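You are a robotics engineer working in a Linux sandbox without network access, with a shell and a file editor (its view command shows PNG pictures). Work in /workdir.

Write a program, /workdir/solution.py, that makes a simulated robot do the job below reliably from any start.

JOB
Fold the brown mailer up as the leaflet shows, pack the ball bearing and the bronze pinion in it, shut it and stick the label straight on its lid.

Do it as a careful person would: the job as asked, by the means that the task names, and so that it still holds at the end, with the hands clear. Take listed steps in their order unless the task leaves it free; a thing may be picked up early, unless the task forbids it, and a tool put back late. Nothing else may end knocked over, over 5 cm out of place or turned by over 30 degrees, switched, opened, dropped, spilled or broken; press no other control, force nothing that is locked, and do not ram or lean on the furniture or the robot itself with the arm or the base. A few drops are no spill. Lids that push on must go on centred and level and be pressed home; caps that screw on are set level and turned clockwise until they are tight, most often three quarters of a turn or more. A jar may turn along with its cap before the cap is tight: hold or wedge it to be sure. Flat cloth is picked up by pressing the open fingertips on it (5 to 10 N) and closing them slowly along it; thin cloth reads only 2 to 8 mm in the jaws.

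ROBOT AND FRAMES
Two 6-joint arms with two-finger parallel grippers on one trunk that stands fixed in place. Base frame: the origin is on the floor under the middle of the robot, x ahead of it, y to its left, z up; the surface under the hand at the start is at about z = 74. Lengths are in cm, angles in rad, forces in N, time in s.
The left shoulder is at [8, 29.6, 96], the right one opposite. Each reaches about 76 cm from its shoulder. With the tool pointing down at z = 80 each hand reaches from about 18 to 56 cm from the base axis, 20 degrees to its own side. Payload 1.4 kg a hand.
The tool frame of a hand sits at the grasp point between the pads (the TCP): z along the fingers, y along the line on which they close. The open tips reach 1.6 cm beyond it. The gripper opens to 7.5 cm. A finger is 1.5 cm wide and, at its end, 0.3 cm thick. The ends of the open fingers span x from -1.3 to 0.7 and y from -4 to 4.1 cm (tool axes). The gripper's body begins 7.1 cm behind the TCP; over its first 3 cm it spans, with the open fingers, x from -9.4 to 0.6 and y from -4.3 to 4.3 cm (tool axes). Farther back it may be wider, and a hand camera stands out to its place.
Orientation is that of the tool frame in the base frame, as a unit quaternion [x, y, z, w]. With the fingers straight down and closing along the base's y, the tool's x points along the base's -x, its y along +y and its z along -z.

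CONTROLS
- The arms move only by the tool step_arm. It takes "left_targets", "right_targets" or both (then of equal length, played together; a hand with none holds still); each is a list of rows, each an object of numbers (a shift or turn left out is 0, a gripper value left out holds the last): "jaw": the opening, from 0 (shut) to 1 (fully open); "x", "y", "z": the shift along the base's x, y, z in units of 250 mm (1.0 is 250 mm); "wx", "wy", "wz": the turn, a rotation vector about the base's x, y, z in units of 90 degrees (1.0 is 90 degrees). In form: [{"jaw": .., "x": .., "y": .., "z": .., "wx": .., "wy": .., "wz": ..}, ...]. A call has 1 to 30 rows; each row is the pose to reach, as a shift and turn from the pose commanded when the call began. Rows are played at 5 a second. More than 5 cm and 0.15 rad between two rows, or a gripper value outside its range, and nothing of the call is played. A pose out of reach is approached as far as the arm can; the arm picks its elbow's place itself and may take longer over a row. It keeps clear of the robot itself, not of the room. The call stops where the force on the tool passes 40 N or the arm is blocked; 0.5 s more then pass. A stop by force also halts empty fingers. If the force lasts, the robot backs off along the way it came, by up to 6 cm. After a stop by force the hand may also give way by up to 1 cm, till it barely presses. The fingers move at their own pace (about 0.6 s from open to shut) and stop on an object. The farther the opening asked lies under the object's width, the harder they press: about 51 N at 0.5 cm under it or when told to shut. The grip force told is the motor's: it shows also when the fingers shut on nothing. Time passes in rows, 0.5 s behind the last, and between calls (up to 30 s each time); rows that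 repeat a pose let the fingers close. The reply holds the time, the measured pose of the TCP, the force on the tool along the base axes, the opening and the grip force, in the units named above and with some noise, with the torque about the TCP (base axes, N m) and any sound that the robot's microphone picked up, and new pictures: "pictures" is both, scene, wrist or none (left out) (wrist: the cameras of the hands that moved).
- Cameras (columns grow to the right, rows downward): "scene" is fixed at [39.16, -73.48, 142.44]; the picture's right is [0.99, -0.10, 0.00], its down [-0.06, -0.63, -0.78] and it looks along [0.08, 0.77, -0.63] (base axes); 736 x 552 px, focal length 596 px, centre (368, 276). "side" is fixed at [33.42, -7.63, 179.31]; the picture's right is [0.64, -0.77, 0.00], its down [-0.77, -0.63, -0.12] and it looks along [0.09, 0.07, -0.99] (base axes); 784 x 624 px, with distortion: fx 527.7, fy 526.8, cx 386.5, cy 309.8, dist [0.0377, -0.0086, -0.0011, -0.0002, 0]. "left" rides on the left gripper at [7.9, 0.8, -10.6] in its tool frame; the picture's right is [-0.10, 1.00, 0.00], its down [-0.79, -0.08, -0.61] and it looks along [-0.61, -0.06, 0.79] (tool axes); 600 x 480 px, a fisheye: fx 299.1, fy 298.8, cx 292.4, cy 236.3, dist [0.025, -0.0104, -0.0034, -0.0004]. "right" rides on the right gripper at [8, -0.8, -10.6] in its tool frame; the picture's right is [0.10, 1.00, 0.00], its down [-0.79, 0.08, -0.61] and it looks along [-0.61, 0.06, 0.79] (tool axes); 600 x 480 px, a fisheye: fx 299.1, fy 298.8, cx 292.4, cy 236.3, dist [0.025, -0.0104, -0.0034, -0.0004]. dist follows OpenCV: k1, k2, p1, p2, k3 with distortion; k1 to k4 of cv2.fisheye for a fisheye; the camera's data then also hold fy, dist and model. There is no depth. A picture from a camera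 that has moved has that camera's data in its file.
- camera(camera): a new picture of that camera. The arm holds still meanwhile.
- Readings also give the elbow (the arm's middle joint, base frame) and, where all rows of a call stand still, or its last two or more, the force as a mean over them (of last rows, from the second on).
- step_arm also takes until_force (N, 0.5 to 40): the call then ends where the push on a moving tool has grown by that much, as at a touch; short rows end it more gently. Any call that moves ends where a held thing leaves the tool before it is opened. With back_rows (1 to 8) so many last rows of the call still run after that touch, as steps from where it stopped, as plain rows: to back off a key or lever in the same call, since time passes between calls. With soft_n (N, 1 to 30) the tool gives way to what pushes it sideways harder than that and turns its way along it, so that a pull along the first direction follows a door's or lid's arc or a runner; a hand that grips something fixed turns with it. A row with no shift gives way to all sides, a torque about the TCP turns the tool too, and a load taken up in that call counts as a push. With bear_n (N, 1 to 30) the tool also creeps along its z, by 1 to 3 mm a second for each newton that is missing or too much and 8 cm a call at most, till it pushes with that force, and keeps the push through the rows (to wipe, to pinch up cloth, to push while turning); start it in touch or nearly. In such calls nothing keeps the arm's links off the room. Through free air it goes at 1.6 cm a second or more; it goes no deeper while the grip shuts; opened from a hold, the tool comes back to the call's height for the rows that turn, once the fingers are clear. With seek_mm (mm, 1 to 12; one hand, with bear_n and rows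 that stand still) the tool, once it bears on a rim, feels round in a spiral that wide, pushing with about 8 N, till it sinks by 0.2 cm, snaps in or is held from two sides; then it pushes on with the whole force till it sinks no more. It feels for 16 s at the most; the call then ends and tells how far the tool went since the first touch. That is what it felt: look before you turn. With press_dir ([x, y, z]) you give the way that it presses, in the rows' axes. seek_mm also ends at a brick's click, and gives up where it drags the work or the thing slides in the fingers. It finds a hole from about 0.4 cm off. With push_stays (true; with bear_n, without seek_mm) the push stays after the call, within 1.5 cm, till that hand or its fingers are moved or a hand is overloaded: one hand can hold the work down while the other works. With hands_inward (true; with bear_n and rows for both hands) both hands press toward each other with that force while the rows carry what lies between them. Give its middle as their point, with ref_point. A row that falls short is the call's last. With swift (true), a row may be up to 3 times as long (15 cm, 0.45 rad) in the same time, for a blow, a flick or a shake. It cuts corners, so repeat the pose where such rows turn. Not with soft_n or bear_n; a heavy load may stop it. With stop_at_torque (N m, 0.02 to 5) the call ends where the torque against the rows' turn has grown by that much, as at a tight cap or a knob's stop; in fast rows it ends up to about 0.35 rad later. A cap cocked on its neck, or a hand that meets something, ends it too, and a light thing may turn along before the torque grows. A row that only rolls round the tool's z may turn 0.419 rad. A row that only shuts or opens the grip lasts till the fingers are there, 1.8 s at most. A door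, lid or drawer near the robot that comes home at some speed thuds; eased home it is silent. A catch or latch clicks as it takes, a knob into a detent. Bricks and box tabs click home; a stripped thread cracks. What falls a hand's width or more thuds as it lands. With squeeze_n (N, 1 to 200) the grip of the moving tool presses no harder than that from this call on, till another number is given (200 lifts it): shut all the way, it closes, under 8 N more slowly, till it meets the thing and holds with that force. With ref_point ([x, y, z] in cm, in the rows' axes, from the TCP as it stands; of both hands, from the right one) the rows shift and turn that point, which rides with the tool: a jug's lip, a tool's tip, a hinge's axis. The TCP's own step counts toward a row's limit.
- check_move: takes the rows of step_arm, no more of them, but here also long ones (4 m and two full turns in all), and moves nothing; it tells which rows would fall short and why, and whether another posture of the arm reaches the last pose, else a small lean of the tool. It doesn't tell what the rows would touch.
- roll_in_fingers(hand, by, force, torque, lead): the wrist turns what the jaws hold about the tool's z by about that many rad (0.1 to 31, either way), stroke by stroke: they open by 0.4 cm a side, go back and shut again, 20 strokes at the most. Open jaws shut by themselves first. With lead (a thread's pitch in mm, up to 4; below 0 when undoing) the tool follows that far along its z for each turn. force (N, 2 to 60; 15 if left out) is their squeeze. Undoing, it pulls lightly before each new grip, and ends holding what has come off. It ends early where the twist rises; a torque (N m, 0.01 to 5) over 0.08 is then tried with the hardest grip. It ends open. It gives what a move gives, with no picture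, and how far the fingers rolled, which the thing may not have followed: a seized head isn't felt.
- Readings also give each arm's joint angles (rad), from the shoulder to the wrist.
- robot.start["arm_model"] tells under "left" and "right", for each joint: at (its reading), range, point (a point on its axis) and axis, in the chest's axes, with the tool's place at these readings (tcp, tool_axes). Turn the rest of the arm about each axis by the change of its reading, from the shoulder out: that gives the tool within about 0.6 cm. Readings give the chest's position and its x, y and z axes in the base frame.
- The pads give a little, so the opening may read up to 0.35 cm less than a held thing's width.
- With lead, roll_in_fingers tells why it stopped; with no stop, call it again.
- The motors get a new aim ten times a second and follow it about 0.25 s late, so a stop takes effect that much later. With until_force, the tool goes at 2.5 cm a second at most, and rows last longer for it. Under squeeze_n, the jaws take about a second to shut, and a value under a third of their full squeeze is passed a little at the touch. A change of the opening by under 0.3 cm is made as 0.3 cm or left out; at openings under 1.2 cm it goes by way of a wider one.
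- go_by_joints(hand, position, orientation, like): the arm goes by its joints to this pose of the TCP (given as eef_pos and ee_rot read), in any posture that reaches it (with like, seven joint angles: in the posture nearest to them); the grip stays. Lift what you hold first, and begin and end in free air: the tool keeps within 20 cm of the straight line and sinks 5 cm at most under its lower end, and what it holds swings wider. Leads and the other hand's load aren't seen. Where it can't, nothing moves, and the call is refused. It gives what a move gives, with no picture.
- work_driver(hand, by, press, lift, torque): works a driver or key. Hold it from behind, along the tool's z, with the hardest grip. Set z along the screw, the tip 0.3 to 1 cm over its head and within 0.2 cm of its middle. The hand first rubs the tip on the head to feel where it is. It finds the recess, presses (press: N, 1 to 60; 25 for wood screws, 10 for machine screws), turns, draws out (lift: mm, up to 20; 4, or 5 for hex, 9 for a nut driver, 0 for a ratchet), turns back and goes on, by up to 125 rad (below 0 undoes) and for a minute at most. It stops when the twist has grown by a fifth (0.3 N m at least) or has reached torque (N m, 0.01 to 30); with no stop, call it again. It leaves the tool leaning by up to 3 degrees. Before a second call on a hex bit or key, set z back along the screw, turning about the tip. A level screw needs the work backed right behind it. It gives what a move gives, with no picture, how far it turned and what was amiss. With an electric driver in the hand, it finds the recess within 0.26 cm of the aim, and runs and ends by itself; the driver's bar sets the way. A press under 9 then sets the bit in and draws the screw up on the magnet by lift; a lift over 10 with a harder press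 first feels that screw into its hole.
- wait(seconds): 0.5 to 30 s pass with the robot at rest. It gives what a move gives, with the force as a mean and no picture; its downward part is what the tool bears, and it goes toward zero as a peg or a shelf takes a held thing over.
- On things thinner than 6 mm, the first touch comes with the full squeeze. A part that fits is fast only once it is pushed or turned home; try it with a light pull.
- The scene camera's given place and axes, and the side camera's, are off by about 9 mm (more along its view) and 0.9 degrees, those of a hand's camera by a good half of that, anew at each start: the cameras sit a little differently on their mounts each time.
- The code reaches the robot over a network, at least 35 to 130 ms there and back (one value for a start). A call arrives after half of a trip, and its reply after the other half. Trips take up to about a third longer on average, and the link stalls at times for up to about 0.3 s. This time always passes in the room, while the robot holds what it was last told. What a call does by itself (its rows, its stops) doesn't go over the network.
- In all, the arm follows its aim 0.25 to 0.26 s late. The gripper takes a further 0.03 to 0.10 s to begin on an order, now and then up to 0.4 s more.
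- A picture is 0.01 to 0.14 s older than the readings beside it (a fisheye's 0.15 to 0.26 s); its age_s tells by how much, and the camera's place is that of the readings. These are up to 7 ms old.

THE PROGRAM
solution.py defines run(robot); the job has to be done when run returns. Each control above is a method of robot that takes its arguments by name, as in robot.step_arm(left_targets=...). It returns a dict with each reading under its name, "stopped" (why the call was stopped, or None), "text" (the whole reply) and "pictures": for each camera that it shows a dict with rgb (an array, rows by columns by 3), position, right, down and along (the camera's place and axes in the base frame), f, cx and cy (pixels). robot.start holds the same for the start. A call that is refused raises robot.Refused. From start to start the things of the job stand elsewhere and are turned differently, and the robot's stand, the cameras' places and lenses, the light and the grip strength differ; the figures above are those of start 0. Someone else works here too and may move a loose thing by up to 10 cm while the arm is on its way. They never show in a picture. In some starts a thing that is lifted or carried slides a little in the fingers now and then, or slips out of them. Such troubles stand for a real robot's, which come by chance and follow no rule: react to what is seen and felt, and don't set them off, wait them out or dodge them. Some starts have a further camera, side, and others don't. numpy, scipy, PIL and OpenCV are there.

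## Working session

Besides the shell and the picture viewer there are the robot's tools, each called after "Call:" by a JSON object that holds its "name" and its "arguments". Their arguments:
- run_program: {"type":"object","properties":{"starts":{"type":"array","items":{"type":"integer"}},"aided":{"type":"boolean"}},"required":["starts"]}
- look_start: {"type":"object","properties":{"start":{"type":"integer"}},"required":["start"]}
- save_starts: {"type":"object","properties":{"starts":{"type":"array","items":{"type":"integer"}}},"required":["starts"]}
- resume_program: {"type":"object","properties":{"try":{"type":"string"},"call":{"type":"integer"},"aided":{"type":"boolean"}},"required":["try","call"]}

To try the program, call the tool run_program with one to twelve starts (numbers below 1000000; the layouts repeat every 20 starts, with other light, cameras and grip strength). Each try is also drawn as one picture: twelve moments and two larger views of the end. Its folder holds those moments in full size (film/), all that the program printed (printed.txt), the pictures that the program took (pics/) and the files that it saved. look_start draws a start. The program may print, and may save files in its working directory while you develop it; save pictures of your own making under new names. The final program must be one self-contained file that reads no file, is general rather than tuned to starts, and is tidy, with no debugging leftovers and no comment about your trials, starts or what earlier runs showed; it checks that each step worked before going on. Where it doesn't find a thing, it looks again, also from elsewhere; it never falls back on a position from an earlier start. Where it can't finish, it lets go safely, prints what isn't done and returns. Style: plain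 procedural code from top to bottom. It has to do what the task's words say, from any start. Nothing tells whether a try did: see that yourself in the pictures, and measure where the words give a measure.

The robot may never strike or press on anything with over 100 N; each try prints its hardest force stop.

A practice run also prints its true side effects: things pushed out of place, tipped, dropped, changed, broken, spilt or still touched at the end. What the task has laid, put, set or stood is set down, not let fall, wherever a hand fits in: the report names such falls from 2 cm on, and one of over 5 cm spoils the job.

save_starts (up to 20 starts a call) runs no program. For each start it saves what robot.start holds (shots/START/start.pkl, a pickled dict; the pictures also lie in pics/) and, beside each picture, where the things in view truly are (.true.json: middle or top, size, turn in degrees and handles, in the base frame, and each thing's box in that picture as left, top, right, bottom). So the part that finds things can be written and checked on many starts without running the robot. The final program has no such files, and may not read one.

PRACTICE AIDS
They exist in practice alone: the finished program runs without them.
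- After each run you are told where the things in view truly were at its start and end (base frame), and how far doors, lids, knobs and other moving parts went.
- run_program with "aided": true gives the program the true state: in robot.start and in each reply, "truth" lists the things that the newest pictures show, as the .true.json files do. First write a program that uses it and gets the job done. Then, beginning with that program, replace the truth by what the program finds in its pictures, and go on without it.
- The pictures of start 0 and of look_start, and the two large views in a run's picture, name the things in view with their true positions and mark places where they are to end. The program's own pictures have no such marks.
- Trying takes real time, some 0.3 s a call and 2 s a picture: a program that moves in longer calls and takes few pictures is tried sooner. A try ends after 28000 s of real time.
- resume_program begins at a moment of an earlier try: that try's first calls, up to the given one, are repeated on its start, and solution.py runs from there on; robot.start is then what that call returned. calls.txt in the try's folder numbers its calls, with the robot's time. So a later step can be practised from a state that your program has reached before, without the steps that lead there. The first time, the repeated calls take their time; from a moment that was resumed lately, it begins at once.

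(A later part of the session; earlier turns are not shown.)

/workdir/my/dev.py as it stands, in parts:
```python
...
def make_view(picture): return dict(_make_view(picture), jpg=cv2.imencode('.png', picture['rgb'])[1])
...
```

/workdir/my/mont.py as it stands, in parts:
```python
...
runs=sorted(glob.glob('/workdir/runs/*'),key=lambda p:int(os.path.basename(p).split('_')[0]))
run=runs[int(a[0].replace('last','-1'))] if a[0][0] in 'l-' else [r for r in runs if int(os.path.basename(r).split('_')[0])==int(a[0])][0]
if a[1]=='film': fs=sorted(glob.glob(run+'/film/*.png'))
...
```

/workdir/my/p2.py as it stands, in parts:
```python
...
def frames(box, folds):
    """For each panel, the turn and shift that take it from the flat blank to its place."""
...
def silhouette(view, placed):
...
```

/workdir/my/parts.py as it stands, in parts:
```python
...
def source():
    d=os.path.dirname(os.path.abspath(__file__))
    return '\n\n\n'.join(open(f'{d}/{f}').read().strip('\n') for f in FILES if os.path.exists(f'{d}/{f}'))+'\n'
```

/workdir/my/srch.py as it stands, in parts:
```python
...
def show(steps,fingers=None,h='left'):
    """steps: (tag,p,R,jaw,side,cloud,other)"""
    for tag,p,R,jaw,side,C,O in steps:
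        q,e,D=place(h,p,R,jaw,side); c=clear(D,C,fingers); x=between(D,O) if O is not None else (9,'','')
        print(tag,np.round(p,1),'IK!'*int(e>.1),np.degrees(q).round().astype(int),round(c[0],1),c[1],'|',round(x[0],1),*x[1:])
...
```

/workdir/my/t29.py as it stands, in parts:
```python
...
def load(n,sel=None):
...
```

Call:
{"name": "run_program", "arguments": {"starts": [2,7,11,16], "aided": true}}

```text
start 2: the program ran to its end; ended at 611 s after 429 calls; force stops 0; side effects: rp label is still touched; picture: runs/059_start2/film.png
truly, at the start (base frame, cm): brown mailer middle [43.0, -0.7, 74.1], turned -83.0 degrees; ball bearing middle [45.4, 35.4, 76.0], turned -93.0 degrees; brown mailer inside top [43.4, -0.7, 74.3], turned -83.0 degrees; bronze pinion middle [55.4, 35.0, 76.0], turned -93.0 degrees; label middle [47.3, -33.3, 81.5], turned -70.0 degrees; brown mailer right front ear middle [35.6, -13.3, 74.1], turned to -0.0 degrees (shut 90.0, open 0.0); brown mailer front wall middle [34.1, -1.8, 74.1], turned to 0.0 degrees (shut 90.0, open 0.0); brown mailer right outer wall middle [44.4, -13.0, 74.1], turned to -0.0 degrees (shut 90.0, open 0.0); brown mailer right wall top middle [44.8, -16.4, 74.1], turned to 0.0 degrees (shut 90.0, open 0.0); brown mailer right inner wall middle [45.2, -19.7, 74.1], turned to 0.0 degrees (shut 90.0, open 0.0); brown mailer left front ear middle [32.9, 9.8, 74.1], turned to -0.0 degrees (shut 90.0, open 0.0); brown mailer right back ear middle [53.1, -11.2, 74.1], turned to 0.0 degrees (shut 90.0, open 0.0); brown mailer back wall middle [51.9, 0.3, 74.1], turned to -0.0 degrees (shut 90.0, open 0.0); brown mailer left outer wall middle [41.5, 11.6, 74.1], turned to -0.0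 degrees (shut 90.0, open 0.0); label feeder middle [51.5, -31.7, 77.7], turned -70.0 degrees; brown mailer left wall top middle [41.1, 15.0, 74.1], turned to 0.0 degrees (shut 90.0, open 0.0)
truly, at the end (base frame, cm): brown mailer middle [45.5, -6.9, 74.1], turned -113.0 degrees; ball bearing middle [48.6, -5.5, 75.1], turned -122.0 degrees; brown mailer inside top [45.9, -7.1, 74.3], turned -113.0 degrees; bronze pinion middle [42.9, -6.9, 75.1], turned -128.0 degrees; label middle [36.4, -21.2, 87.7], turned -94.0 degrees; brown mailer right lid wing middle [47.3, -16.5, 86.5], turned to 91.7 degrees (shut 90.0, open 0.0); brown mailer right wall top middle [42.0, -15.2, 80.3], turned to 88.6 degrees (shut 90.0, open 0.0); brown mailer right outer wall middle [41.9, -15.5, 77.2], turned to 89.5 degrees (shut 90.0, open 0.0); brown mailer right front ear middle [39.0, -13.9, 77.1], turned to 89.5 degrees (shut 90.0, open 0.0); brown mailer right inner wall middle [42.2, -14.9, 77.3], turned to 90.8 degrees (shut 90.0, open 0.0); brown mailer left lid wing middle [53.6, -1.5, 86.5], turned to 92.7 degrees (shut 90.0, open 0.0); brown mailer left wall top middle [49.0, 1.4, 80.2], turned to 90.7 degrees (shut 90.0, open 0.0); brown mailer tuck flap middle [51.8, -9.5, 92.7], turned to 74.8 degrees (shut 90.0, open 0.0); brown mailer left outer wall middle [49.1, 1.7, 77.2], turned to 89.5 degrees (shut 90.0, open 0.0); brown mailer left inner wall middle [48.9, 1.0, 77.2], turned to 88.6 degrees (shut 90.0, open 0.0); brown mailer lid middle [52.5, -9.8, 85.8], turned to -15.3 degrees (shut 90.0, open 0.0)
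truly, parts that move: brown mailer right front ear turns from 90 (shut) to 0 (open) degrees: -0 at the start, -77.7 to 164.3 on the way, 89.5 at the end; brown mailer front wall turns from 90 (shut) to 0 (open) degrees: 0 at the start, 0 to 161.1 on the way, 89.1 at the end; brown mailer right outer wall turns from 90 (shut) to 0 (open) degrees: -0 at the start, -0.3 to 90.4 on the way, 89.5 at the end; brown mailer right wall top turns from 90 (shut) to 0 (open) degrees: 0 at the start, -0.2 to 99.2 on the way, 88.6 at the end; brown mailer right inner wall turns from 90 (shut) to 0 (open) degrees: 0 at the start, 0 to 109.4 on the way, 90.8 at the end; brown mailer left front ear turns from 90 (shut) to 0 (open) degrees: -0 at the start, -77.7 to 162.5 on the way, 89.5 at the end; brown mailer right back ear turns from 90 (shut) to 0 (open) degrees: 0 at the start, -28.8 to 168.1 on the way, 89.5 at the end; brown mailer back wall turns from 90 (shut) to 0 (open) degrees: -0 at the start, -0 to 149.7 on the way, 89.4 at the end

start 7: the program ran to its end; ended at 347 s after 200 calls; force stops 0; side effects: rp box right front ear is still touched; rp box right back ear is still touched; picture: runs/059_start7/film.png
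truly, at the start (base frame, cm): brown mailer middle [44.5, 2.5, 74.1], turned -85.0 degrees; ball bearing middle [45.0, 35.5, 76.0], turned -90.0 degrees; brown mailer inside top [44.9, 2.6, 74.3], turned -85.0 degrees; bronze pinion middle [55.0, 35.5, 76.0], turned -90.0 degrees; label middle [50.0, -26.7, 81.5], turned -120.0 degrees; brown mailer right front ear middle [36.8, -9.8, 74.1], turned to -0.0 degrees (shut 90.0, open 0.0); brown mailer front wall middle [35.6, 1.7, 74.1], turned to 0.0 degrees (shut 90.0, open 0.0); brown mailer right outer wall middle [45.7, -9.8, 74.1], turned to -0.0 degrees (shut 90.0, open 0.0); brown mailer left front ear middle [34.6, 13.3, 74.1], turned to -0.0 degrees (shut 90.0, open 0.0); brown mailer right wall top middle [46.0, -13.2, 74.1], turned to 0.0 degrees (shut 90.0, open 0.0); brown mailer left inner wall middle [42.7, 21.6, 74.1], turned to 0.0 degrees (shut 90.0, open 0.0); brown mailer left wall top middle [43.0, 18.3, 74.1], turned to 0.0 degrees (shut 90.0, open 0.0); brown mailer right inner wall middle [46.3, -16.5, 74.1], turned to 0.0 degrees (shut 90.0, open 0.0); brown mailer left outer wall middle [43.3, 14.9, 74.1], turned to -0.0 degrees (shut 90.0, open 0.0); brown mailer right back ear middle [54.4, -8.2, 74.1], turned to 0.0 degrees (shut 90.0, open 0.0); parts board middle [50.0, 35.5, 74.6], turned -90.0 degrees
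truly, at the end (base frame, cm): brown mailer middle [36.7, 3.3, 76.2], turned -89.0 degrees; ball bearing middle [45.0, 35.5, 76.0], turned -90.0 degrees; brown mailer inside top [37.1, 3.3, 76.3], turned -89.0 degrees; bronze pinion middle [55.0, 35.5, 76.0], turned -90.0 degrees; label middle [50.0, -26.7, 81.5], turned -120.0 degrees; brown mailer right front ear middle [33.4, -6.0, 78.4], turned to 88.6 degrees (shut 90.0, open 0.0); brown mailer right back ear middle [40.3, -5.9, 78.3], turned to 88.7 degrees (shut 90.0, open 0.0); brown mailer right outer wall middle [36.8, -9.0, 75.0], turned to 0.5 degrees (shut 90.0, open 0.0); brown mailer right wall top middle [36.9, -12.4, 74.7], turned to -0.0 degrees (shut 90.0, open 0.0); brown mailer left inner wall middle [36.4, 22.3, 78.0], turned to -0.0 degrees (shut 90.0, open 0.0); brown mailer right inner wall middle [36.9, -15.7, 74.5], turned to 0.2 degrees (shut 90.0, open 0.0); brown mailer left wall top middle [36.5, 19.0, 77.7], turned to 0.0 degrees (shut 90.0, open 0.0); brown mailer front wall middle [30.7, 2.9, 79.3], turned to 86.9 degrees (shut 90.0, open 0.0); brown mailer back wall middle [42.8, 3.1, 79.2], turned to 86.5 degrees (shut 90.0, open 0.0); brown mailer right lid wing middle [43.5, -8.1, 87.0], turned to 0.1 degrees (shut 90.0, open 0.0); brown mailer left outer wall middle [36.5, 15.7, 77.4], turned to 0.1 degrees (shut 90.0, open 0.0)
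truly, parts that move: brown mailer right front ear turns from 90 (shut) to 0 (open) degrees: -0 at the start, -78.1 to 165.2 on the way, 88.6 at the end; brown mailer front wall turns from 90 (shut) to 0 (open) degrees: 0 at the start, 0 to 161.2 on the way, 86.9 at the end; brown mailer right outer wall turns from 90 (shut) to 0 (open) degrees: -0 at the start, -0.3 to 2.1 on the way, 0.5 at the end; brown mailer left front ear turns from 90 (shut) to 0 (open) degrees: -0 at the start, -78.1 to 162.7 on the way, 86.5 at the end; brown mailer right wall top turns from 90 (shut) to 0 (open) degrees: 0 at the start, -0.2 to 0 on the way, -0 at the end; brown mailer left inner wall turns from 90 (shut) to 0 (open) degrees: 0 at the start, 0 to 0 on the way, -0 at the end; brown mailer left wall top turns from 90 (shut) to 0 (open) degrees: 0 at the start, 0 to 0 on the way, 0 at the end; brown mailer right inner wall turns from 90 (shut) to 0 (open) degrees: 0 at the start, 0 to 0.3 on the way, 0.2 at the end
Stopped, as the arm stopped (left hand out of reach, approached as far as the arm can). Not done: roll the left wall, latch the left wall, let go of the ears, roll the right wall, latch the right wall, set the box down, pack the ball bearing, pack the bronze pinion, fold the wings, fold the tuck flap, shut the lid, peel the label, stick the label on

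start 11: the program ran to its end; ended at 405 s after 239 calls; force stops 0; side effects: rp box right back ear is still touched; picture: runs/059_start11/film.png
truly, at the start (base frame, cm): brown mailer middle [45.1, 0.6, 74.1], turned -75.0 degrees; ball bearing middle [45.1, 33.4, 76.0], turned -85.0 degrees; brown mailer inside top [45.5, 0.7, 74.3], turned -75.0 degrees; bronze pinion middle [55.0, 34.2, 76.0], turned -85.0 degrees; label middle [46.7, -30.0, 81.5], turned -78.0 degrees; brown mailer front wall middle [36.5, -1.7, 74.1], turned to 0.0 degrees (shut 90.0, open 0.0); brown mailer right front ear middle [39.6, -12.9, 74.1], turned to -0.0 degrees (shut 90.0, open 0.0); brown mailer right outer wall middle [48.4, -11.4, 74.1], turned to -0.0 degrees (shut 90.0, open 0.0); brown mailer left front ear middle [33.6, 9.5, 74.1], turned to -0.0 degrees (shut 90.0, open 0.0); brown mailer right wall top middle [49.2, -14.6, 74.1], turned to 0.0 degrees (shut 90.0, open 0.0); brown mailer right inner wall middle [50.1, -17.9, 74.1], turned to 0.0 degrees (shut 90.0, open 0.0); brown mailer left outer wall middle [41.9, 12.6, 74.1], turned to -0.0 degrees (shut 90.0, open 0.0); brown mailer back wall middle [53.8, 2.9, 74.1], turned to -0.0 degrees (shut 90.0, open 0.0); brown mailer right back ear middle [56.7, -8.3, 74.1], turned to 0.0 degrees (shut 90.0, open 0.0); brown mailer left wall top middle [41.0, 15.8, 74.1], turned to 0.0 degrees (shut 90.0, open 0.0); label feeder middle [51.1, -29.0, 77.7], turned -78.0 degrees
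truly, at the end (base frame, cm): brown mailer middle [38.3, 3.1, 74.2], turned -102.0 degrees; ball bearing middle [45.1, 33.4, 76.0], turned -85.0 degrees; brown mailer inside top [38.7, 3.0, 74.3], turned -102.0 degrees; bronze pinion middle [55.0, 34.2, 76.0], turned -85.0 degrees; label middle [46.7, -30.0, 81.5], turned -78.0 degrees; brown mailer left inner wall middle [40.0, 11.5, 77.5], turned to 109.0 degrees (shut 90.0, open 0.0); brown mailer left outer wall middle [40.2, 12.2, 77.2], turned to 89.9 degrees (shut 90.0, open 0.0); brown mailer left front ear middle [36.9, 12.6, 77.1], turned to 89.6 degrees (shut 90.0, open 0.0); brown mailer right back ear middle [39.9, -6.6, 77.3], turned to 85.4 degrees (shut 90.0, open 0.0); brown mailer left wall top middle [40.1, 11.9, 80.4], turned to 69.5 degrees (shut 90.0, open 0.0); brown mailer right front ear middle [33.2, -5.3, 77.1], turned to 85.3 degrees (shut 90.0, open 0.0); brown mailer left back ear middle [43.5, 11.2, 77.2], turned to 89.6 degrees (shut 90.0, open 0.0); brown mailer right outer wall middle [35.8, -9.1, 74.3], turned to 0.5 degrees (shut 90.0, open 0.0); brown mailer right wall top middle [35.1, -12.4, 74.3], turned to 1.1 degrees (shut 90.0, open 0.0); brown mailer front wall middle [32.5, 4.3, 77.2], turned to 90.1 degrees (shut 90.0, open 0.0); brown mailer right inner wall middle [34.5, -15.6, 74.5], turned to 0.8 degrees (shut 90.0, open 0.0)
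truly, parts that move: brown mailer front wall turns from 90 (shut) to 0 (open) degrees: 0 at the start, 0 to 160.8 on the way, 90.1 at the end; brown mailer right front ear turns from 90 (shut) to 0 (open) degrees: -0 at the start, -76.5 to 163.4 on the way, 85.3 at the end; brown mailer right outer wall turns from 90 (shut) to 0 (open) degrees: -0 at the start, -0.6 to 3 on the way, 0.5 at the end; brown mailer left front ear turns from 90 (shut) to 0 (open) degrees: -0 at the start, -76.5 to 162.3 on the way, 89.6 at the end; brown mailer right wall top turns from 90 (shut) to 0 (open) degrees: 0 at the start, -0.2 to 1.1 on the way, 1.1 at the end; brown mailer right inner wall turns from 90 (shut) to 0 (open) degrees: 0 at the start, 0 to 0.8 on the way, 0.8 at the end; brown mailer left outer wall turns from 90 (shut) to 0 (open) degrees: -0 at the start, -0 to 90.4 on the way, 89.9 at the end; brown mailer back wall turns from 90 (shut) to 0 (open) degrees: -0 at the start, -0 to 151.1 on the way, 86.3 at the end
Stopped, as the tabs do not click. Not done: latch the left wall, let go of the ears, roll the right wall, latch the right wall, set the box down, pack the ball bearing, pack the bronze pinion, fold the wings, fold the tuck flap, shut the lid, peel the label, stick the label on

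start 16: the program ran to its end; ended at 649 s after 437 calls; force stops 0; side effects: rp label is still touched; picture: runs/059_start16/film.png
truly, at the start (base frame, cm): brown mailer middle [42.6, 3.3, 74.1], turned -94.0 degrees; ball bearing middle [45.0, 33.8, 76.0], turned -92.0 degrees; brown mailer inside top [43.0, 3.3, 74.3], turned -94.0 degrees; bronze pinion middle [55.0, 33.5, 76.0], turned -92.0 degrees; label middle [47.9, -30.0, 81.5], turned -58.0 degrees; brown mailer right front ear middle [33.0, -7.7, 74.1], turned to -0.0 degrees (shut 90.0, open 0.0); brown mailer front wall middle [33.7, 3.9, 74.1], turned to 0.0 degrees (shut 90.0, open 0.0); brown mailer right outer wall middle [41.8, -9.1, 74.1], turned to -0.0 degrees (shut 90.0, open 0.0); brown mailer right wall top middle [41.6, -12.4, 74.1], turned to 0.0 degrees (shut 90.0, open 0.0); brown mailer right inner wall middle [41.3, -15.8, 74.1], turned to 0.0 degrees (shut 90.0, open 0.0); brown mailer left front ear middle [34.6, 15.5, 74.1], turned to -0.0 degrees (shut 90.0, open 0.0); brown mailer right back ear middle [50.6, -8.9, 74.1], turned to 0.0 degrees (shut 90.0, open 0.0); brown mailer back wall middle [51.6, 2.7, 74.1], turned to -0.0 degrees (shut 90.0, open 0.0); brown mailer left outer wall middle [43.4, 15.7, 74.1], turned to -0.0 degrees (shut 90.0, open 0.0); brown mailer left wall top middle [43.7, 19.1, 74.1], turned to 0.0 degrees (shut 90.0, open 0.0); label feeder middle [51.8, -27.6, 77.7], turned -58.0 degrees
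truly, at the end (base frame, cm): brown mailer middle [46.3, -6.3, 74.1], turned -112.0 degrees; ball bearing middle [48.6, -4.6, 75.1], turned -121.0 degrees; brown mailer inside top [46.7, -6.5, 74.3], turned -112.0 degrees; bronze pinion middle [43.4, -6.7, 75.1], turned -123.0 degrees; label middle [39.2, -22.7, 88.8], turned -97.0 degrees; brown mailer right lid wing middle [48.3, -15.8, 86.5], turned to 93.9 degrees (shut 90.0, open 0.0); brown mailer right wall top middle [42.9, -14.7, 80.3], turned to 89.1 degrees (shut 90.0, open 0.0); brown mailer right outer wall middle [42.8, -15.0, 77.2], turned to 89.5 degrees (shut 90.0, open 0.0); brown mailer right front ear middle [39.9, -13.5, 77.1], turned to 89.5 degrees (shut 90.0, open 0.0); brown mailer right inner wall middle [43.1, -14.4, 77.3], turned to 90.2 degrees (shut 90.0, open 0.0); brown mailer left lid wing middle [54.2, -0.9, 86.5], turned to 94.6 degrees (shut 90.0, open 0.0); brown mailer left wall top middle [49.6, 2.0, 80.2], turned to 93.0 degrees (shut 90.0, open 0.0); brown mailer tuck flap middle [52.6, -8.8, 92.8], turned to 72.8 degrees (shut 90.0, open 0.0); brown mailer left front ear middle [46.5, 3.3, 77.1], turned to 89.5 degrees (shut 90.0, open 0.0); brown mailer left outer wall middle [49.8, 2.3, 77.2], turned to 89.6 degrees (shut 90.0, open 0.0); brown mailer left inner wall middle [49.5, 1.7, 77.2], turned to 86.3 degrees (shut 90.0, open 0.0)
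truly, parts that move: brown mailer right front ear turns from 90 (shut) to 0 (open) degrees: -0 at the start, -78.1 to 164.7 on the way, 89.5 at the end; brown mailer front wall turns from 90 (shut) to 0 (open) degrees: 0 at the start, 0 to 161.2 on the way, 89.1 at the end; brown mailer right outer wall turns from 90 (shut) to 0 (open) degrees: -0 at the start, -0.2 to 90.4 on the way, 89.5 at the end; brown mailer right wall top turns from 90 (shut) to 0 (open) degrees: 0 at the start, -0.2 to 99.3 on the way, 89.1 at the end; brown mailer right inner wall turns from 90 (shut) to 0 (open) degrees: 0 at the start, 0 to 110.3 on the way, 90.2 at the end; brown mailer left front ear turns from 90 (shut) to 0 (open) degrees: -0 at the start, -78.1 to 162.6 on the way, 89.5 at the end; brown mailer right back ear turns from 90 (shut) to 0 (open) degrees: 0 at the start, -33.8 to 170 on the way, 89.5 at the end; brown mailer back wall turns from 90 (shut) to 0 (open) degrees: -0 at the start, -0 to 151.1 on the way, 89.5 at the end
```

```bash
cd /workdir; cat > my/show.sh <<'E'
#!/bin/sh
# show.sh RUN [FROM TO [all]]
for d in /workdir/runs/$1*; do echo "## $d" | sed 's/.*runs.//'
awk -v a=${2:-0} -v b=${3:-99} -v all=${4:-0} '/^==/{s=$2; if(s>=a&&s<=b&&all!="0")print; next} s>=a&&s<=b&&(all!="0"||/@|stopped|heard|reach|END|^ /){print s": "$0}' $d/full.txt | sed 's/ moved [^]]*\]//; s/ [lr][fb]e:[0-9]*\/[0-9]*//g; s/  */ /g' | cut -c1-170; done
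E
sh my/show.sh 059_start11 5 9; sh my/show.sh 059_start7 8 8 all; sh my/show.sh 059_start16 16 18 all | cut -c1-100 | grep -E '=|@'
```

```text
059_start11
5: @171 box [38.1 4. -1. ] n409 ERR [-0.1 -0. -0.2] [38.1 4. -0.9] t0 lfe=86 BA=74 lbe=88 | 
5: @178 box [38.1 4. -1.8] n506 ERR [-0. -0. 0.1] [38.1 4. -1.9] t0 | 
6: @194 box [37.9 4.1 -1.1] n438 ERR [-0.1 -0. -0.2] [38. 4.1 -0.9] t0 rfe=87 BA=70 rbe=88 | 
7: @207 box [37.9 3.9 -1.9] n478 ERR [-0.1 -0. 0. ] [37.9 4. -1.9] t1 BA=87 rbe=90 |
8: 213 l F[1 0 1] w3.07 stopped: stopped in row 14 (left hand): the held thing left the tool; the commanded pose is now the measured one stopped in row 14 (left hand): th
8: @220 box [38.2 2.8 -8. ] n360 ERR [-0.2 0. -0.1] [38.4 2.8 -7.9] t0 lfe=90 low=90 lwt=70 liw=110 lw=48 | BA:77/86 low:94/90 lwt:75/70 liw:105/110
9: END [ 39. 3.2 -11.9] t0 FR=90 rbe=85
059_start7
== 8 roll the left wall @ 199
8: 200 l F[0 0 3] w0.0 r F[ 1 2 -2] w0.22 left hand out of reach, approached as far as the arm can: row 18 (row 18: the arm would meet the robot's body; short by 
8: END [35.7 3.7 1.9] t6 
== 16 fold the wings @ 315
16: 320 l F[ 1 -1 2] w0.21 r F[4 0 2] w0.21 [40.8 3.4 0.2] t0 lw=29 LI=3 rw=29
16: 321 l F[ 3 -1 0] w0.21 r F[1 1 0] w0.21 [41. 3.4 0.2] t0 lw=58 LI=5 rw=59
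16: 322 l F[-2 1 1] w0.21 r F[-1 -1 0] w0.21 [41.5 3.6 0.2] t0 BA=90 lw=90 rw=89
16: 323 l F[-1 -1 -2] w0.21 r F[1 2 2] w0.21 [41.4 3.5 0.2] t0 lw=58 rw=58
16: 324 l F[-2 0 1] w2.21 r F[-2 0 1] w2.21 [41.4 3.5 0.2] t0 lw=41 LI=1 rw=40
16: @330 box [41.4 3.5 0.1] n525 ERR [-0. -0. -0.2] [41.4 3.5 0.2] t0 |
16: 332 l F[2 3 0] w4.19 r F[ 1 -3 1] w4.19 [41.4 3.5 0.2] t0 lw=93 rw=92
16: 333 l F[-4 3 0] w2.76 r F[-3 -3 0] w2.83 [41.5 3.4 0.2] t0 lw=132 LI=-2 rw=138
16: 334 l F[-4 2 3] w0.48 r F[-3 -2 1] w0.62 [41.5 3.4 1.2] t0 lw=172 LI=0 rw=172
16: 335 l F[-3 -1 2] w3.86 r F[ 1 1 -1] w3.86 [41.5 3.4 1.2] t0 lw=95 rw=94
16: @341 box [41.6 3.3 1.1] n627 ERR [ 0.1 -0.1 -0.2] [41.5 3.4 1.2] t0 |
== 17 fold the tuck flap @ 341
17: 345 l F[ 0 0 16] w0.0 r F[4 1 3] w0.21 [41.5 3.4 1.2] t0 lwt=93
17: 346 r F[0 2 2] w0.21 [41.5 3.4 1.2] t0 BA=86 LI=-8 TU=31
17: 347 r F[-1 2 3] w0.21 [41.5 3.4 1.2] t0 LI=-25 TU=75
17: 348 r F[-1 -1 4] w0.21 [41.5 3.4 1.2] t0 LI=-43 TU=118
17: 349 r F[-4 -1 4] w0.21 [41.5 3.4 1.2] t0 LI=-52 TU=139
17: 350 r F[2 4 0] w0.21 [41.5 3.4 1.2] t0 BA=89 liw=86 LI=-20 TU=102
17: 351 r F[ 3 5 -1] w0.21 [41.5 3.4 1.2] t0 BA=91 LI=2 TU=76
17: 352 r F[ 0 0 -2] w2.6 [41.5 3.4 1.2] t0 LI=-9 TU=73
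17: @358 box [41.5 3.4 1.3] n590 ERR [-0. 0. 0.1] [41.5 3.4 1.2] t0 | lwt:89/93 TU:64/73
== 18 shut the lid @ 358
18: 361 l F[3 1 6] w4.95 [41.5 3.4 1.2] t0 LI=-11 TU=79
18: 362 l F[1 0 8] w3.59 [41.5 3.4 1.2] t0 LI=-13 TU=97
18: 363 l F[2 0 1] w3.59 [41.5 3.4 1.2] t0 TU=81
18: 364 l F[2 0 1] w3.59 [41.5 3.4 1.2] t0 TU=73
18: @375 box [40.8 3.6 3.8] n554 ERR [-0. -0.1 -0.4] [40.8 3.7 4.2] t0 | LI:90/-14 TU:85/73
```

```bash
cd /workdir; python3 - <<'E'
import glob,os
fs=sorted(glob.glob('/workdir/runs/059_start16/pics/*scene*.png')); print([os.path.basename(f)[:3] for f in fs][-50:])
E
sed -n '358,372p' runs/059_start16/calls.txt | tr '\n' ';'; python3 -c "
import pickle
L=pickle.load(open('/workdir/runs/059_start16/log.pkl','rb')); print([v['p'].round() for v in L[0]['views']])"; grep -m1 -o 'left hand out of reach.*' runs/059_start7/full.txt; sh my/show.sh 059_start2 18 18 all | cut -c1-100
```

```text
['402', '403', '404', '408', '409', '410', '411', '412', '415', '416', '417', '418', '419', '420', '421', '422', '423', '427', '428', '429', '432', '433', '434', '435', '438', '439', '440', '441', '442', '443', '444', '445', '446', '447', '451', '452', '453', '454', '455', '456', '457', '458', '459', '460', '461', '462', '463', '464', '465', '469']
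358 545.6 s camera;359 547.8 s step_arm;360 550.2 s step_arm;361 552.1 s step_arm;362 553.9 s step_arm;363 555.8 s step_arm;364 557.7 s step_arm;365 559.5 s step_arm;366 561.4 s step_arm;367 562.8 s step_arm;368 564.5 s step_arm;369 565.9 s step_arm;370 567.1 s step_arm;371 569.0 s step_arm;372 569.1 s camera;[array([ 28., -65., 144.]), array([  9.,   5., 213.]), array([34., 18., 90.]), array([ 32., -10.,  90.])]
left hand out of reach, approached as far as the arm can: row 18 (row 18: the arm would meet the robot's body; short by 
059_start2
== 18 shut the lid @ 350
18: 351 l F[-5 0 0] w5.29 [41.1 3.8 0.7] t0 
18: 352 l F[6 0 2] w5.02 [41.1 3.8 0.7] t0 
18: 353 l F[4 1 6] w4.77 [41.1 3.8 0.7] t0 LI=-13 TU=82
18: 354 l F[0 1 7] w3.57 [41.1 3.8 0.7] t0 LI=-17 TU=122
18: 355 l F[4 0 0] w3.59 [41.1 3.8 0.7] t0 lw=88 LI=-14 TU=76
18: 356 l F[2 0 0] w3.59 [41.1 3.8 0.7] t0 
18: 357 l F[0 1 3] w3.57 [41.1 3.8 0.7] t0 
18: 358 l F[-1 0 2] w4.35 [40.4 4. 2.7] t0 
18: 359 l F[-3 1 1] w6.53 [39.6 4.1 5.7] t0 
18: 360 l F[0 0 1] w6.53 [39.6 4.1 5.7] t0 
18: 361 l F[0 0 2] w6.53 [39.6 4.1 5.7] t0 
18: 362 l F[-1 0 -1] w6.53 [39.6 4.1 5.7] t0 
18: 363 l F[-2 0 -2] w6.85 [39.6 4.1 5.7] t0 
18: @367 box [39.7 4.1 6.1] n620 ERR [0. 0. 0.4] [39.6 4.1 5.7] t0 | lw:93/88 LI:88/-13 TU:87/75
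```

```bash
cd /workdir; python3 - <<'E'
import glob,os,cv2,numpy as np
fs=sorted(glob.glob('/workdir/runs/059_start2/pics/*scene*.png')); n=[int(os.path.basename(f)[:3]) for f in fs]
# find runs of consecutive pictures
print(n[-62:])
E
python3 my/mont.py 59 scene -1: 1 1 >/dev/null; sed -i 's/^run=runs\[/run=glob.glob("\/workdir\/runs\/"+a[0]+"*")[0] if "_" in a[0] else runs[/' my/mont.py; python3 my/mont.py 059_start2 scene -56:-48 4 1.9 255,125,415,330 0.8
```

```text
[380, 384, 385, 386, 387, 388, 389, 390, 391, 392, 393, 394, 395, 396, 397, 401, 402, 403, 404, 405, 408, 409, 410, 411, 412, 413, 414, 415, 416, 420, 421, 422, 425, 426, 427, 428, 431, 432, 433, 434, 435, 436, 437, 438, 439, 440, 444, 445, 446, 447, 448, 449, 450, 451, 452, 453, 454, 455, 456, 457, 458, 462]
/workdir/runs/059_start2 121
(780, 1216, 3)
```

View /workdir/my/a.png

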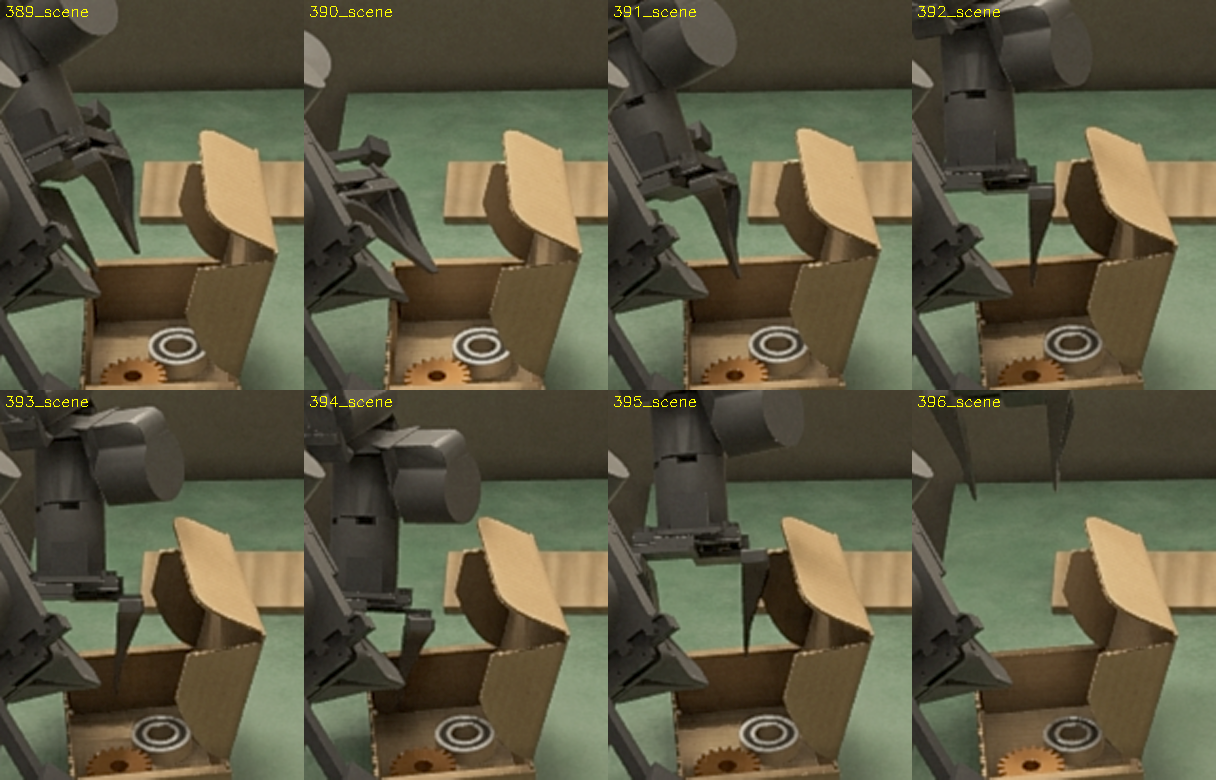

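```bash
cd /workdir; python3 my/mont.py 059_start2 scene -61:-57 4 2.1 300,85,445,290 0.8
```

```text
/workdir/runs/059_start2 121
(430, 1216, 3)
```

View /workdir/my/a.png

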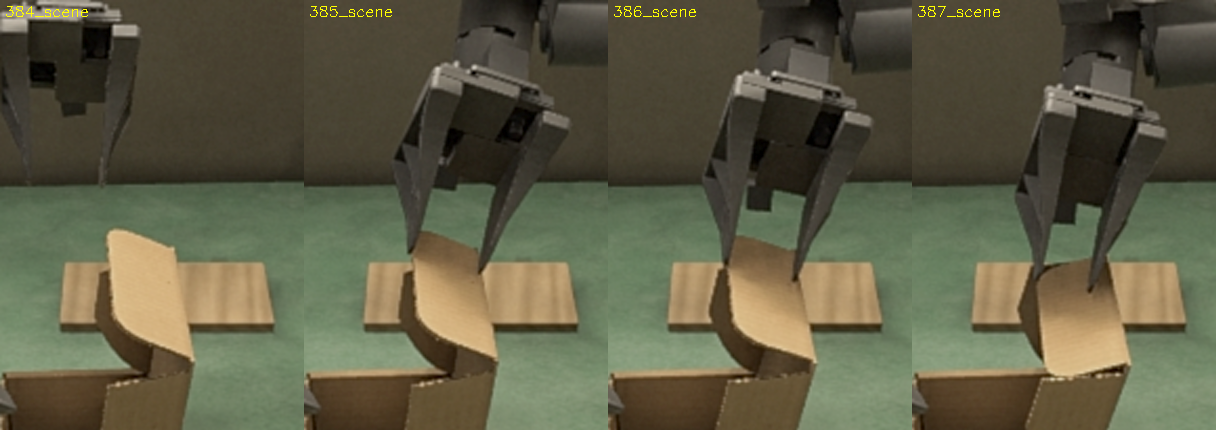

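```bash
cd /workdir; python3 - <<'E'
import pickle
for n in (2,7,11,16):
    L=pickle.load(open(f'/workdir/runs/059_start{n}/log.pkl','rb'))
    for e in L:
        if e['kind']=='box' and e['stage'] in(4,7,8):
            T={k[13:]:round(t['now'],1) for k,t in e['truth'].items() if 'now' in t}
            print(n,e['stage'],{k:T.get(k) for k in('back wall','lid','left lid wing','front wall','left back ear','right back ear','right front ear')})
E
sh my/show.sh 059_start11 7 9 all | cut -c1-90 | grep -v @; ls runs/059_start11/film
```

```text
2 4 {'back wall': 84.6, 'lid': 1.1, 'left lid wing': 0.0, 'front wall': 88.2, 'left back ear': -13.7, 'right back ear': -13.7, 'right front ear': -38.9}
2 7 {'back wall': 85.2, 'lid': 0.7, 'left lid wing': 0.0, 'front wall': 86.7, 'left back ear': 86.5, 'right back ear': 89.0, 'right front ear': 89.0}
2 8 {'back wall': 85.2, 'lid': 0.7, 'left lid wing': 0.0, 'front wall': 86.7, 'left back ear': 89.6, 'right back ear': 91.4, 'right front ear': 91.6}
7 4 {'back wall': 85.9, 'lid': 0.8, 'left lid wing': 0.0, 'front wall': 88.2, 'left back ear': -17.4, 'right back ear': -17.4, 'right front ear': -39.1}
7 7 {'back wall': 86.5, 'lid': 0.6, 'left lid wing': 0.0, 'front wall': 87.0, 'left back ear': 87.5, 'right back ear': 88.3, 'right front ear': 88.3}
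11 4 {'back wall': 151.1, 'lid': 0.5, 'left lid wing': 0.0, 'front wall': 87.2, 'left back ear': -18.5, 'right back ear': -18.5, 'right front ear': -37.4}
11 7 {'back wall': 86.7, 'lid': 0.4, 'left lid wing': 0.0, 'front wall': 86.6, 'left back ear': 87.5, 'right back ear': 90.3, 'right front ear': 87.0}
11 8 {'back wall': 86.3, 'lid': 0.4, 'left lid wing': 47.5, 'front wall': 86.4, 'left back ear': 89.6, 'right back ear': 89.0, 'right front ear': 85.8}
16 4 {'back wall': 151.1, 'lid': 0.3, 'left lid wing': 0.1, 'front wall': 88.7, 'left back ear': -18.4, 'right back ear': -18.4, 'right front ear': -39.3}
16 7 {'back wall': 85.2, 'lid': 0.2, 'left lid wing': 0.1, 'front wall': 87.3, 'left back ear': 87.8, 'right back ear': 88.8, 'right front ear': 88.8}
16 8 {'back wall': 85.2, 'lid': 0.2, 'left lid wing': 0.1, 'front wall': 87.4, 'left back ear': 89.6, 'right back ear': 91.3, 'right front ear': 91.4}
059_start11
7: 195 r F[-3 -2 1] w3.65
7: 196 r F[-2 -2 1] w0.26
7: 197 r F[-1 1 12] w0.28
7: 198 r F[ 0 -1 3] w2.24
7: 199 r F[ 0 -2 1] w2.24
7: 200 r F[0 0 1] w0.22
7: 201 l F[ 2 -2 -2] w0.22
7: 202 l F[ 2 0 -1] w3.71
7: 203 l F[ 0 -2 -2] w3.71
8: 208 l F[-2 -3 1] w0.0 r F[ 1 2 -2] w0.2
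8: 209 l F[ 2 3 -2] w0.0
8: 210 l F[ 2 2 -2] w0.0 r F[-1 -3 3] w0.2
8: 211 l F[1 1 0] w0.0
8: 212 l F[-5 6 8] w6.08
8: 213 l F[1 0 1] w3.07 stopped: stopped in row 14 (left hand): the held thing left the to
8: 214 l F[-5 7 8] w2.86
8: 215 l F[-2 4 13] w3.23
8: 216 l F[ 1 -1 5] w0.91
9: 221 l F[-2 1 1] w1.3
9: 222 l F[-1 2 7] w1.31
9: 223 l F[-1 1 9] w0.92
9: 224 l F[-4 6 26] w0.92
9: 225 l F[-4 4 21] w1.55
9: 226 l F[2 0 2] w1.54
9: 227 l F[1 2 4] w0.9
9: 228 l F[-4 4 25] w0.9
9: 229 l F[-1 3 23] w1.54
9: 230 l F[0 1 4] w1.54
9: 231 l F[-1 3 5] w0.91
9: 232 l F[-3 3 26] w0.91
9: 233 l F[-3 2 26] w1.52
9: 234 l F[0 0 2] w1.51
9: 235 l F[0 2 4] w0.92
9: 236 l F[-4 4 28] w0.91
9: 237 l F[-2 2 28] w1.54
9: 238 l F[2 0 3] w1.51
9: 239 l F[ 1 1 -2] w1.91
9: END [ 39. 3.2 -11.9] t0 FR=90 rbe=85
00_0s.png
01_20s.png
02_48s.png
03_79s.png
04_103s.png
05_131s.png
06_174s.png
07_213s.png
08_249s.png
09_307s.png
10_345s.png
11_405s.png
```

```bash
cd /workdir/my; cat > off.py <<'E'
"""offline helpers: load logged views"""
import sys,pickle,glob; sys.path.insert(0,'/workdir/my'); from parts import source
exec(source()); np.set_printoptions(precision=1,suppress=True,linewidth=200)
SHORT={'front wall':'front','back wall':'back','tuck flap':'tuck','left lid wing':'left wing','right lid wing':'right wing'}
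def abbr(n): return ''.join(w[0] for w in n.split()) if ' ' in n else n[:2].upper()
def revive(w):
    rgb=cv2.imdecode(w['jpg'],1); v=make_view(dict(w,rgb=rgb,position=w['p'],right=w['R'][:,0],down=w['R'][:,1],along=w['R'][:,2])); return dict(w,**v,raw=rgb)
def entries(pat,kind):
    for d in sorted(glob.glob(f'/workdir/runs/{pat}')):
        for e in pickle.load(open(d+'/log.pkl','rb')):
            if e['kind']==kind:
                e['run']=d.split('/')[-1]; e['T']={SHORT.get(n[13:],n[13:]):t['now'] for n,t in e['truth'].items() if 'now' in t}; yield e
E
cat > t33.py <<'E'
from off import *
def coverage(views,box,folds):
    placed=frames(box,folds)
    return np.array([(silhouette(v,placed)*(v['card']-v['table'])).sum()*(np.linalg.norm(v['p']-placed['base'][1])/v['f'])**2 for v in views])
NEW={2:['back'],3:['front'],4:['back'],5:['left back ear','left front ear'],6:['right back ear','right front ear'],8:['left outer wall','left wall top','left inner wall','left wing'],11:['right outer wall','right wall top','right inner wall'],16:['left wing','right wing'],17:['tuck'],18:['lid']}
for e in entries('059_start1*','box'):
    if e['stage'] not in NEW: continue
    V=[revive(w) for w in e['views']]
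    for n in NEW[e['stage']]:
        A=[-30,0,20,40,60,75,90,105]; ex=e['folds'].get(n,0); b=coverage(V,e['box'],e['folds']); S=np.array([coverage(V,e['box'],{**e['folds'],n:a})-b for a in A])
        print(e['run'][4:],e['stage'],abbr(n),'exp',ex,'true',e['T'][n],S.sum(1).round().astype(int),'noside',S[:,[0,2,3]].sum(1).round().astype(int))
E
python3 t33.py
```

```text
start11 2 BA exp 15 true 14.5 [-498 -140  -30 -149 -310 -405 -521 -630] noside [-316 -105  -25 -126 -194 -196 -208 -221]
start11 3 FR exp 87 true 87.3 [-182 -175 -173 -175 -153  -65   -9  -42] noside [-143 -136 -135 -138 -122  -54   -9  -40]
start11 4 BA exp 84 true 151.1 [ -749 -1023 -1085  -971  -710  -313   -20  -444] noside [-634 -774 -786 -677 -487 -208  -24 -306]
start11 5 lbe exp 85 true 87.6 [-66 -52 -29  -9  -4  -1   0  -2] noside [-61 -41 -21  -4  -2  -1   0  -1]
start11 5 lfe exp 86 true 86.3 [-39 -11  -4  -2  -1   0   0   0] noside [-34 -11  -4  -2  -1   0   0   0]
start11 5 lbe exp 85 true 87.6 [-61 -50 -28  -6  -2  -1   0  -3] noside [-58 -39 -20  -2   0   0   0  -2]
start11 5 lfe exp 86 true 86.3 [-50  -6  -1  -1  -1   0   0   0] noside [-45  -6  -1  -1  -1   0   0   0]
start11 6 rbe exp 85 true 87.8 [-93 -68 -32  -7  -3  -1   0  -1] noside [-80 -53 -22  -1   0   0   0  -1]
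start11 6 rfe exp 86 true 87.0 [-49 -15  -5  -3  -1   0   0   0] noside [-46 -15  -5  -3  -1   0   0   0]
start11 8 low exp 90 true 89.9 [-52 -66 -70 -64 -41 -20   0  -2] noside [-52 -66 -69 -64 -41 -20   0  -2]
start11 8 lwt exp 75 true 70.0 [  0  -1   0   0   0   0  -3 -10] noside [  0  -1   0   0   0   0  -3 -10]
start11 8 liw exp 105 true 110.1 [5 1 0 0 0 0 0 0] noside [5 1 0 0 0 0 0 0]
start11 8 lw exp 0 true 47.5 [-13   0  14  24  26  23  17  12] noside [-13   0  13  19  18  16  13   9]
start16 2 BA exp 15 true 14.0 [-490 -135  -32 -168 -343 -430 -529 -648] noside [-314 -106  -29 -150 -232 -220 -220 -234]
start16 3 FR exp 87 true 88.8 [-158 -152 -148 -150 -151  -83   -3  -38] noside [-138 -132 -127 -129 -132  -79   -3  -37]
start16 4 BA exp 84 true 151.1 [ -815 -1080 -1142 -1024  -728  -299    -4  -434] noside [-701 -840 -859 -749 -523 -205  -12 -295]
start16 5 lbe exp 85 true 87.9 [-68 -53 -30  -9  -4  -1   0  -1] noside [-61 -40 -20  -4  -2   0   0  -1]
start16 5 lfe exp 86 true 86.4 [-41 -15  -5  -3  -1   0   0   0] noside [-36 -15  -5  -3  -1   0   0   0]
start16 5 lbe exp 85 true 87.9 [-64 -51 -26  -6  -2   0   0  -2] noside [-57 -38 -16   0   1   0   0  -2]
start16 5 lfe exp 86 true 86.4 [-41 -10  -1  -1  -1  -1   0   0] noside [-37 -10  -1  -1  -1  -1   0   0]
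start16 6 rbe exp 85 true 87.9 [-90 -67 -33  -7  -3  -1   0  -1] noside [-79 -53 -23  -1   0   0   0  -1]
start16 6 rfe exp 86 true 88.6 [-51 -14  -4  -2  -1   0   0   0] noside [-46 -14  -4  -2  -1   0   0   0]
start16 8 low exp 90 true 90.0 [-64 -78 -76 -59 -29  -6   0  -4] noside [-62 -71 -70 -56 -28  -6   0  -4]
start16 8 lwt exp 75 true 69.7 [  3   0   1   1   0   0  -5 -11] noside [  3   0   1   1   0   0  -5 -11]
start16 8 liw exp 105 true 110.5 [7 4 0 0 0 0 0 0] noside [7 4 0 0 0 0 0 0]
start16 8 lw exp 0 true 0.1 [-27   0  -4 -11 -12 -13 -17 -21] noside [-13   0   2   1   0  -1  -3  -6]
start16 11 row exp 90 true 90.0 [-142 -141 -118  -74  -31  -10    0   -3] noside [-138 -132 -109  -67  -28   -8    0   -3]
start16 11 rwt exp 75 true 69.8 [  2   1   1   1   0   0  -6 -21] noside [  2   1   1   1   0   0  -6 -21]
start16 11 riw exp 105 true 110.3 [5 0 0 0 0 0 0 0] noside [5 0 0 0 0 0 0 0]
start16 16 lw exp 42 true 40.7 [-46 -46 -32  -3  12   9   6  -1] noside [-32 -32 -22  -2  11  12  11   4]
start16 16 rw exp 42 true 40.4 [-39 -38 -34  -3  12   8   6   3] noside [-26 -24 -24  -2  10  10  10   7]
start16 16 lw exp 93 true 94.8 [-106  -82  -46  -18   -9   -3    0   -3] noside [-93 -66 -30  -5   0   1   0  -3]
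start16 16 rw exp 93 true 94.3 [-115  -87  -52  -21  -11   -5    0   -2] noside [-103  -71  -36   -7   -2    0    0   -2]
start16 17 TU exp 73 true 72.8 [-125  -51  -12   -6    2   -1  -12  -25] noside [-43 -11  -9  -6   2  -1 -12 -25]
start16 18 LI exp 91 true -13.5 [259 368  92 -53 -48 -22   0   0] noside [219 298  92 -53 -48 -22   0   0]
```

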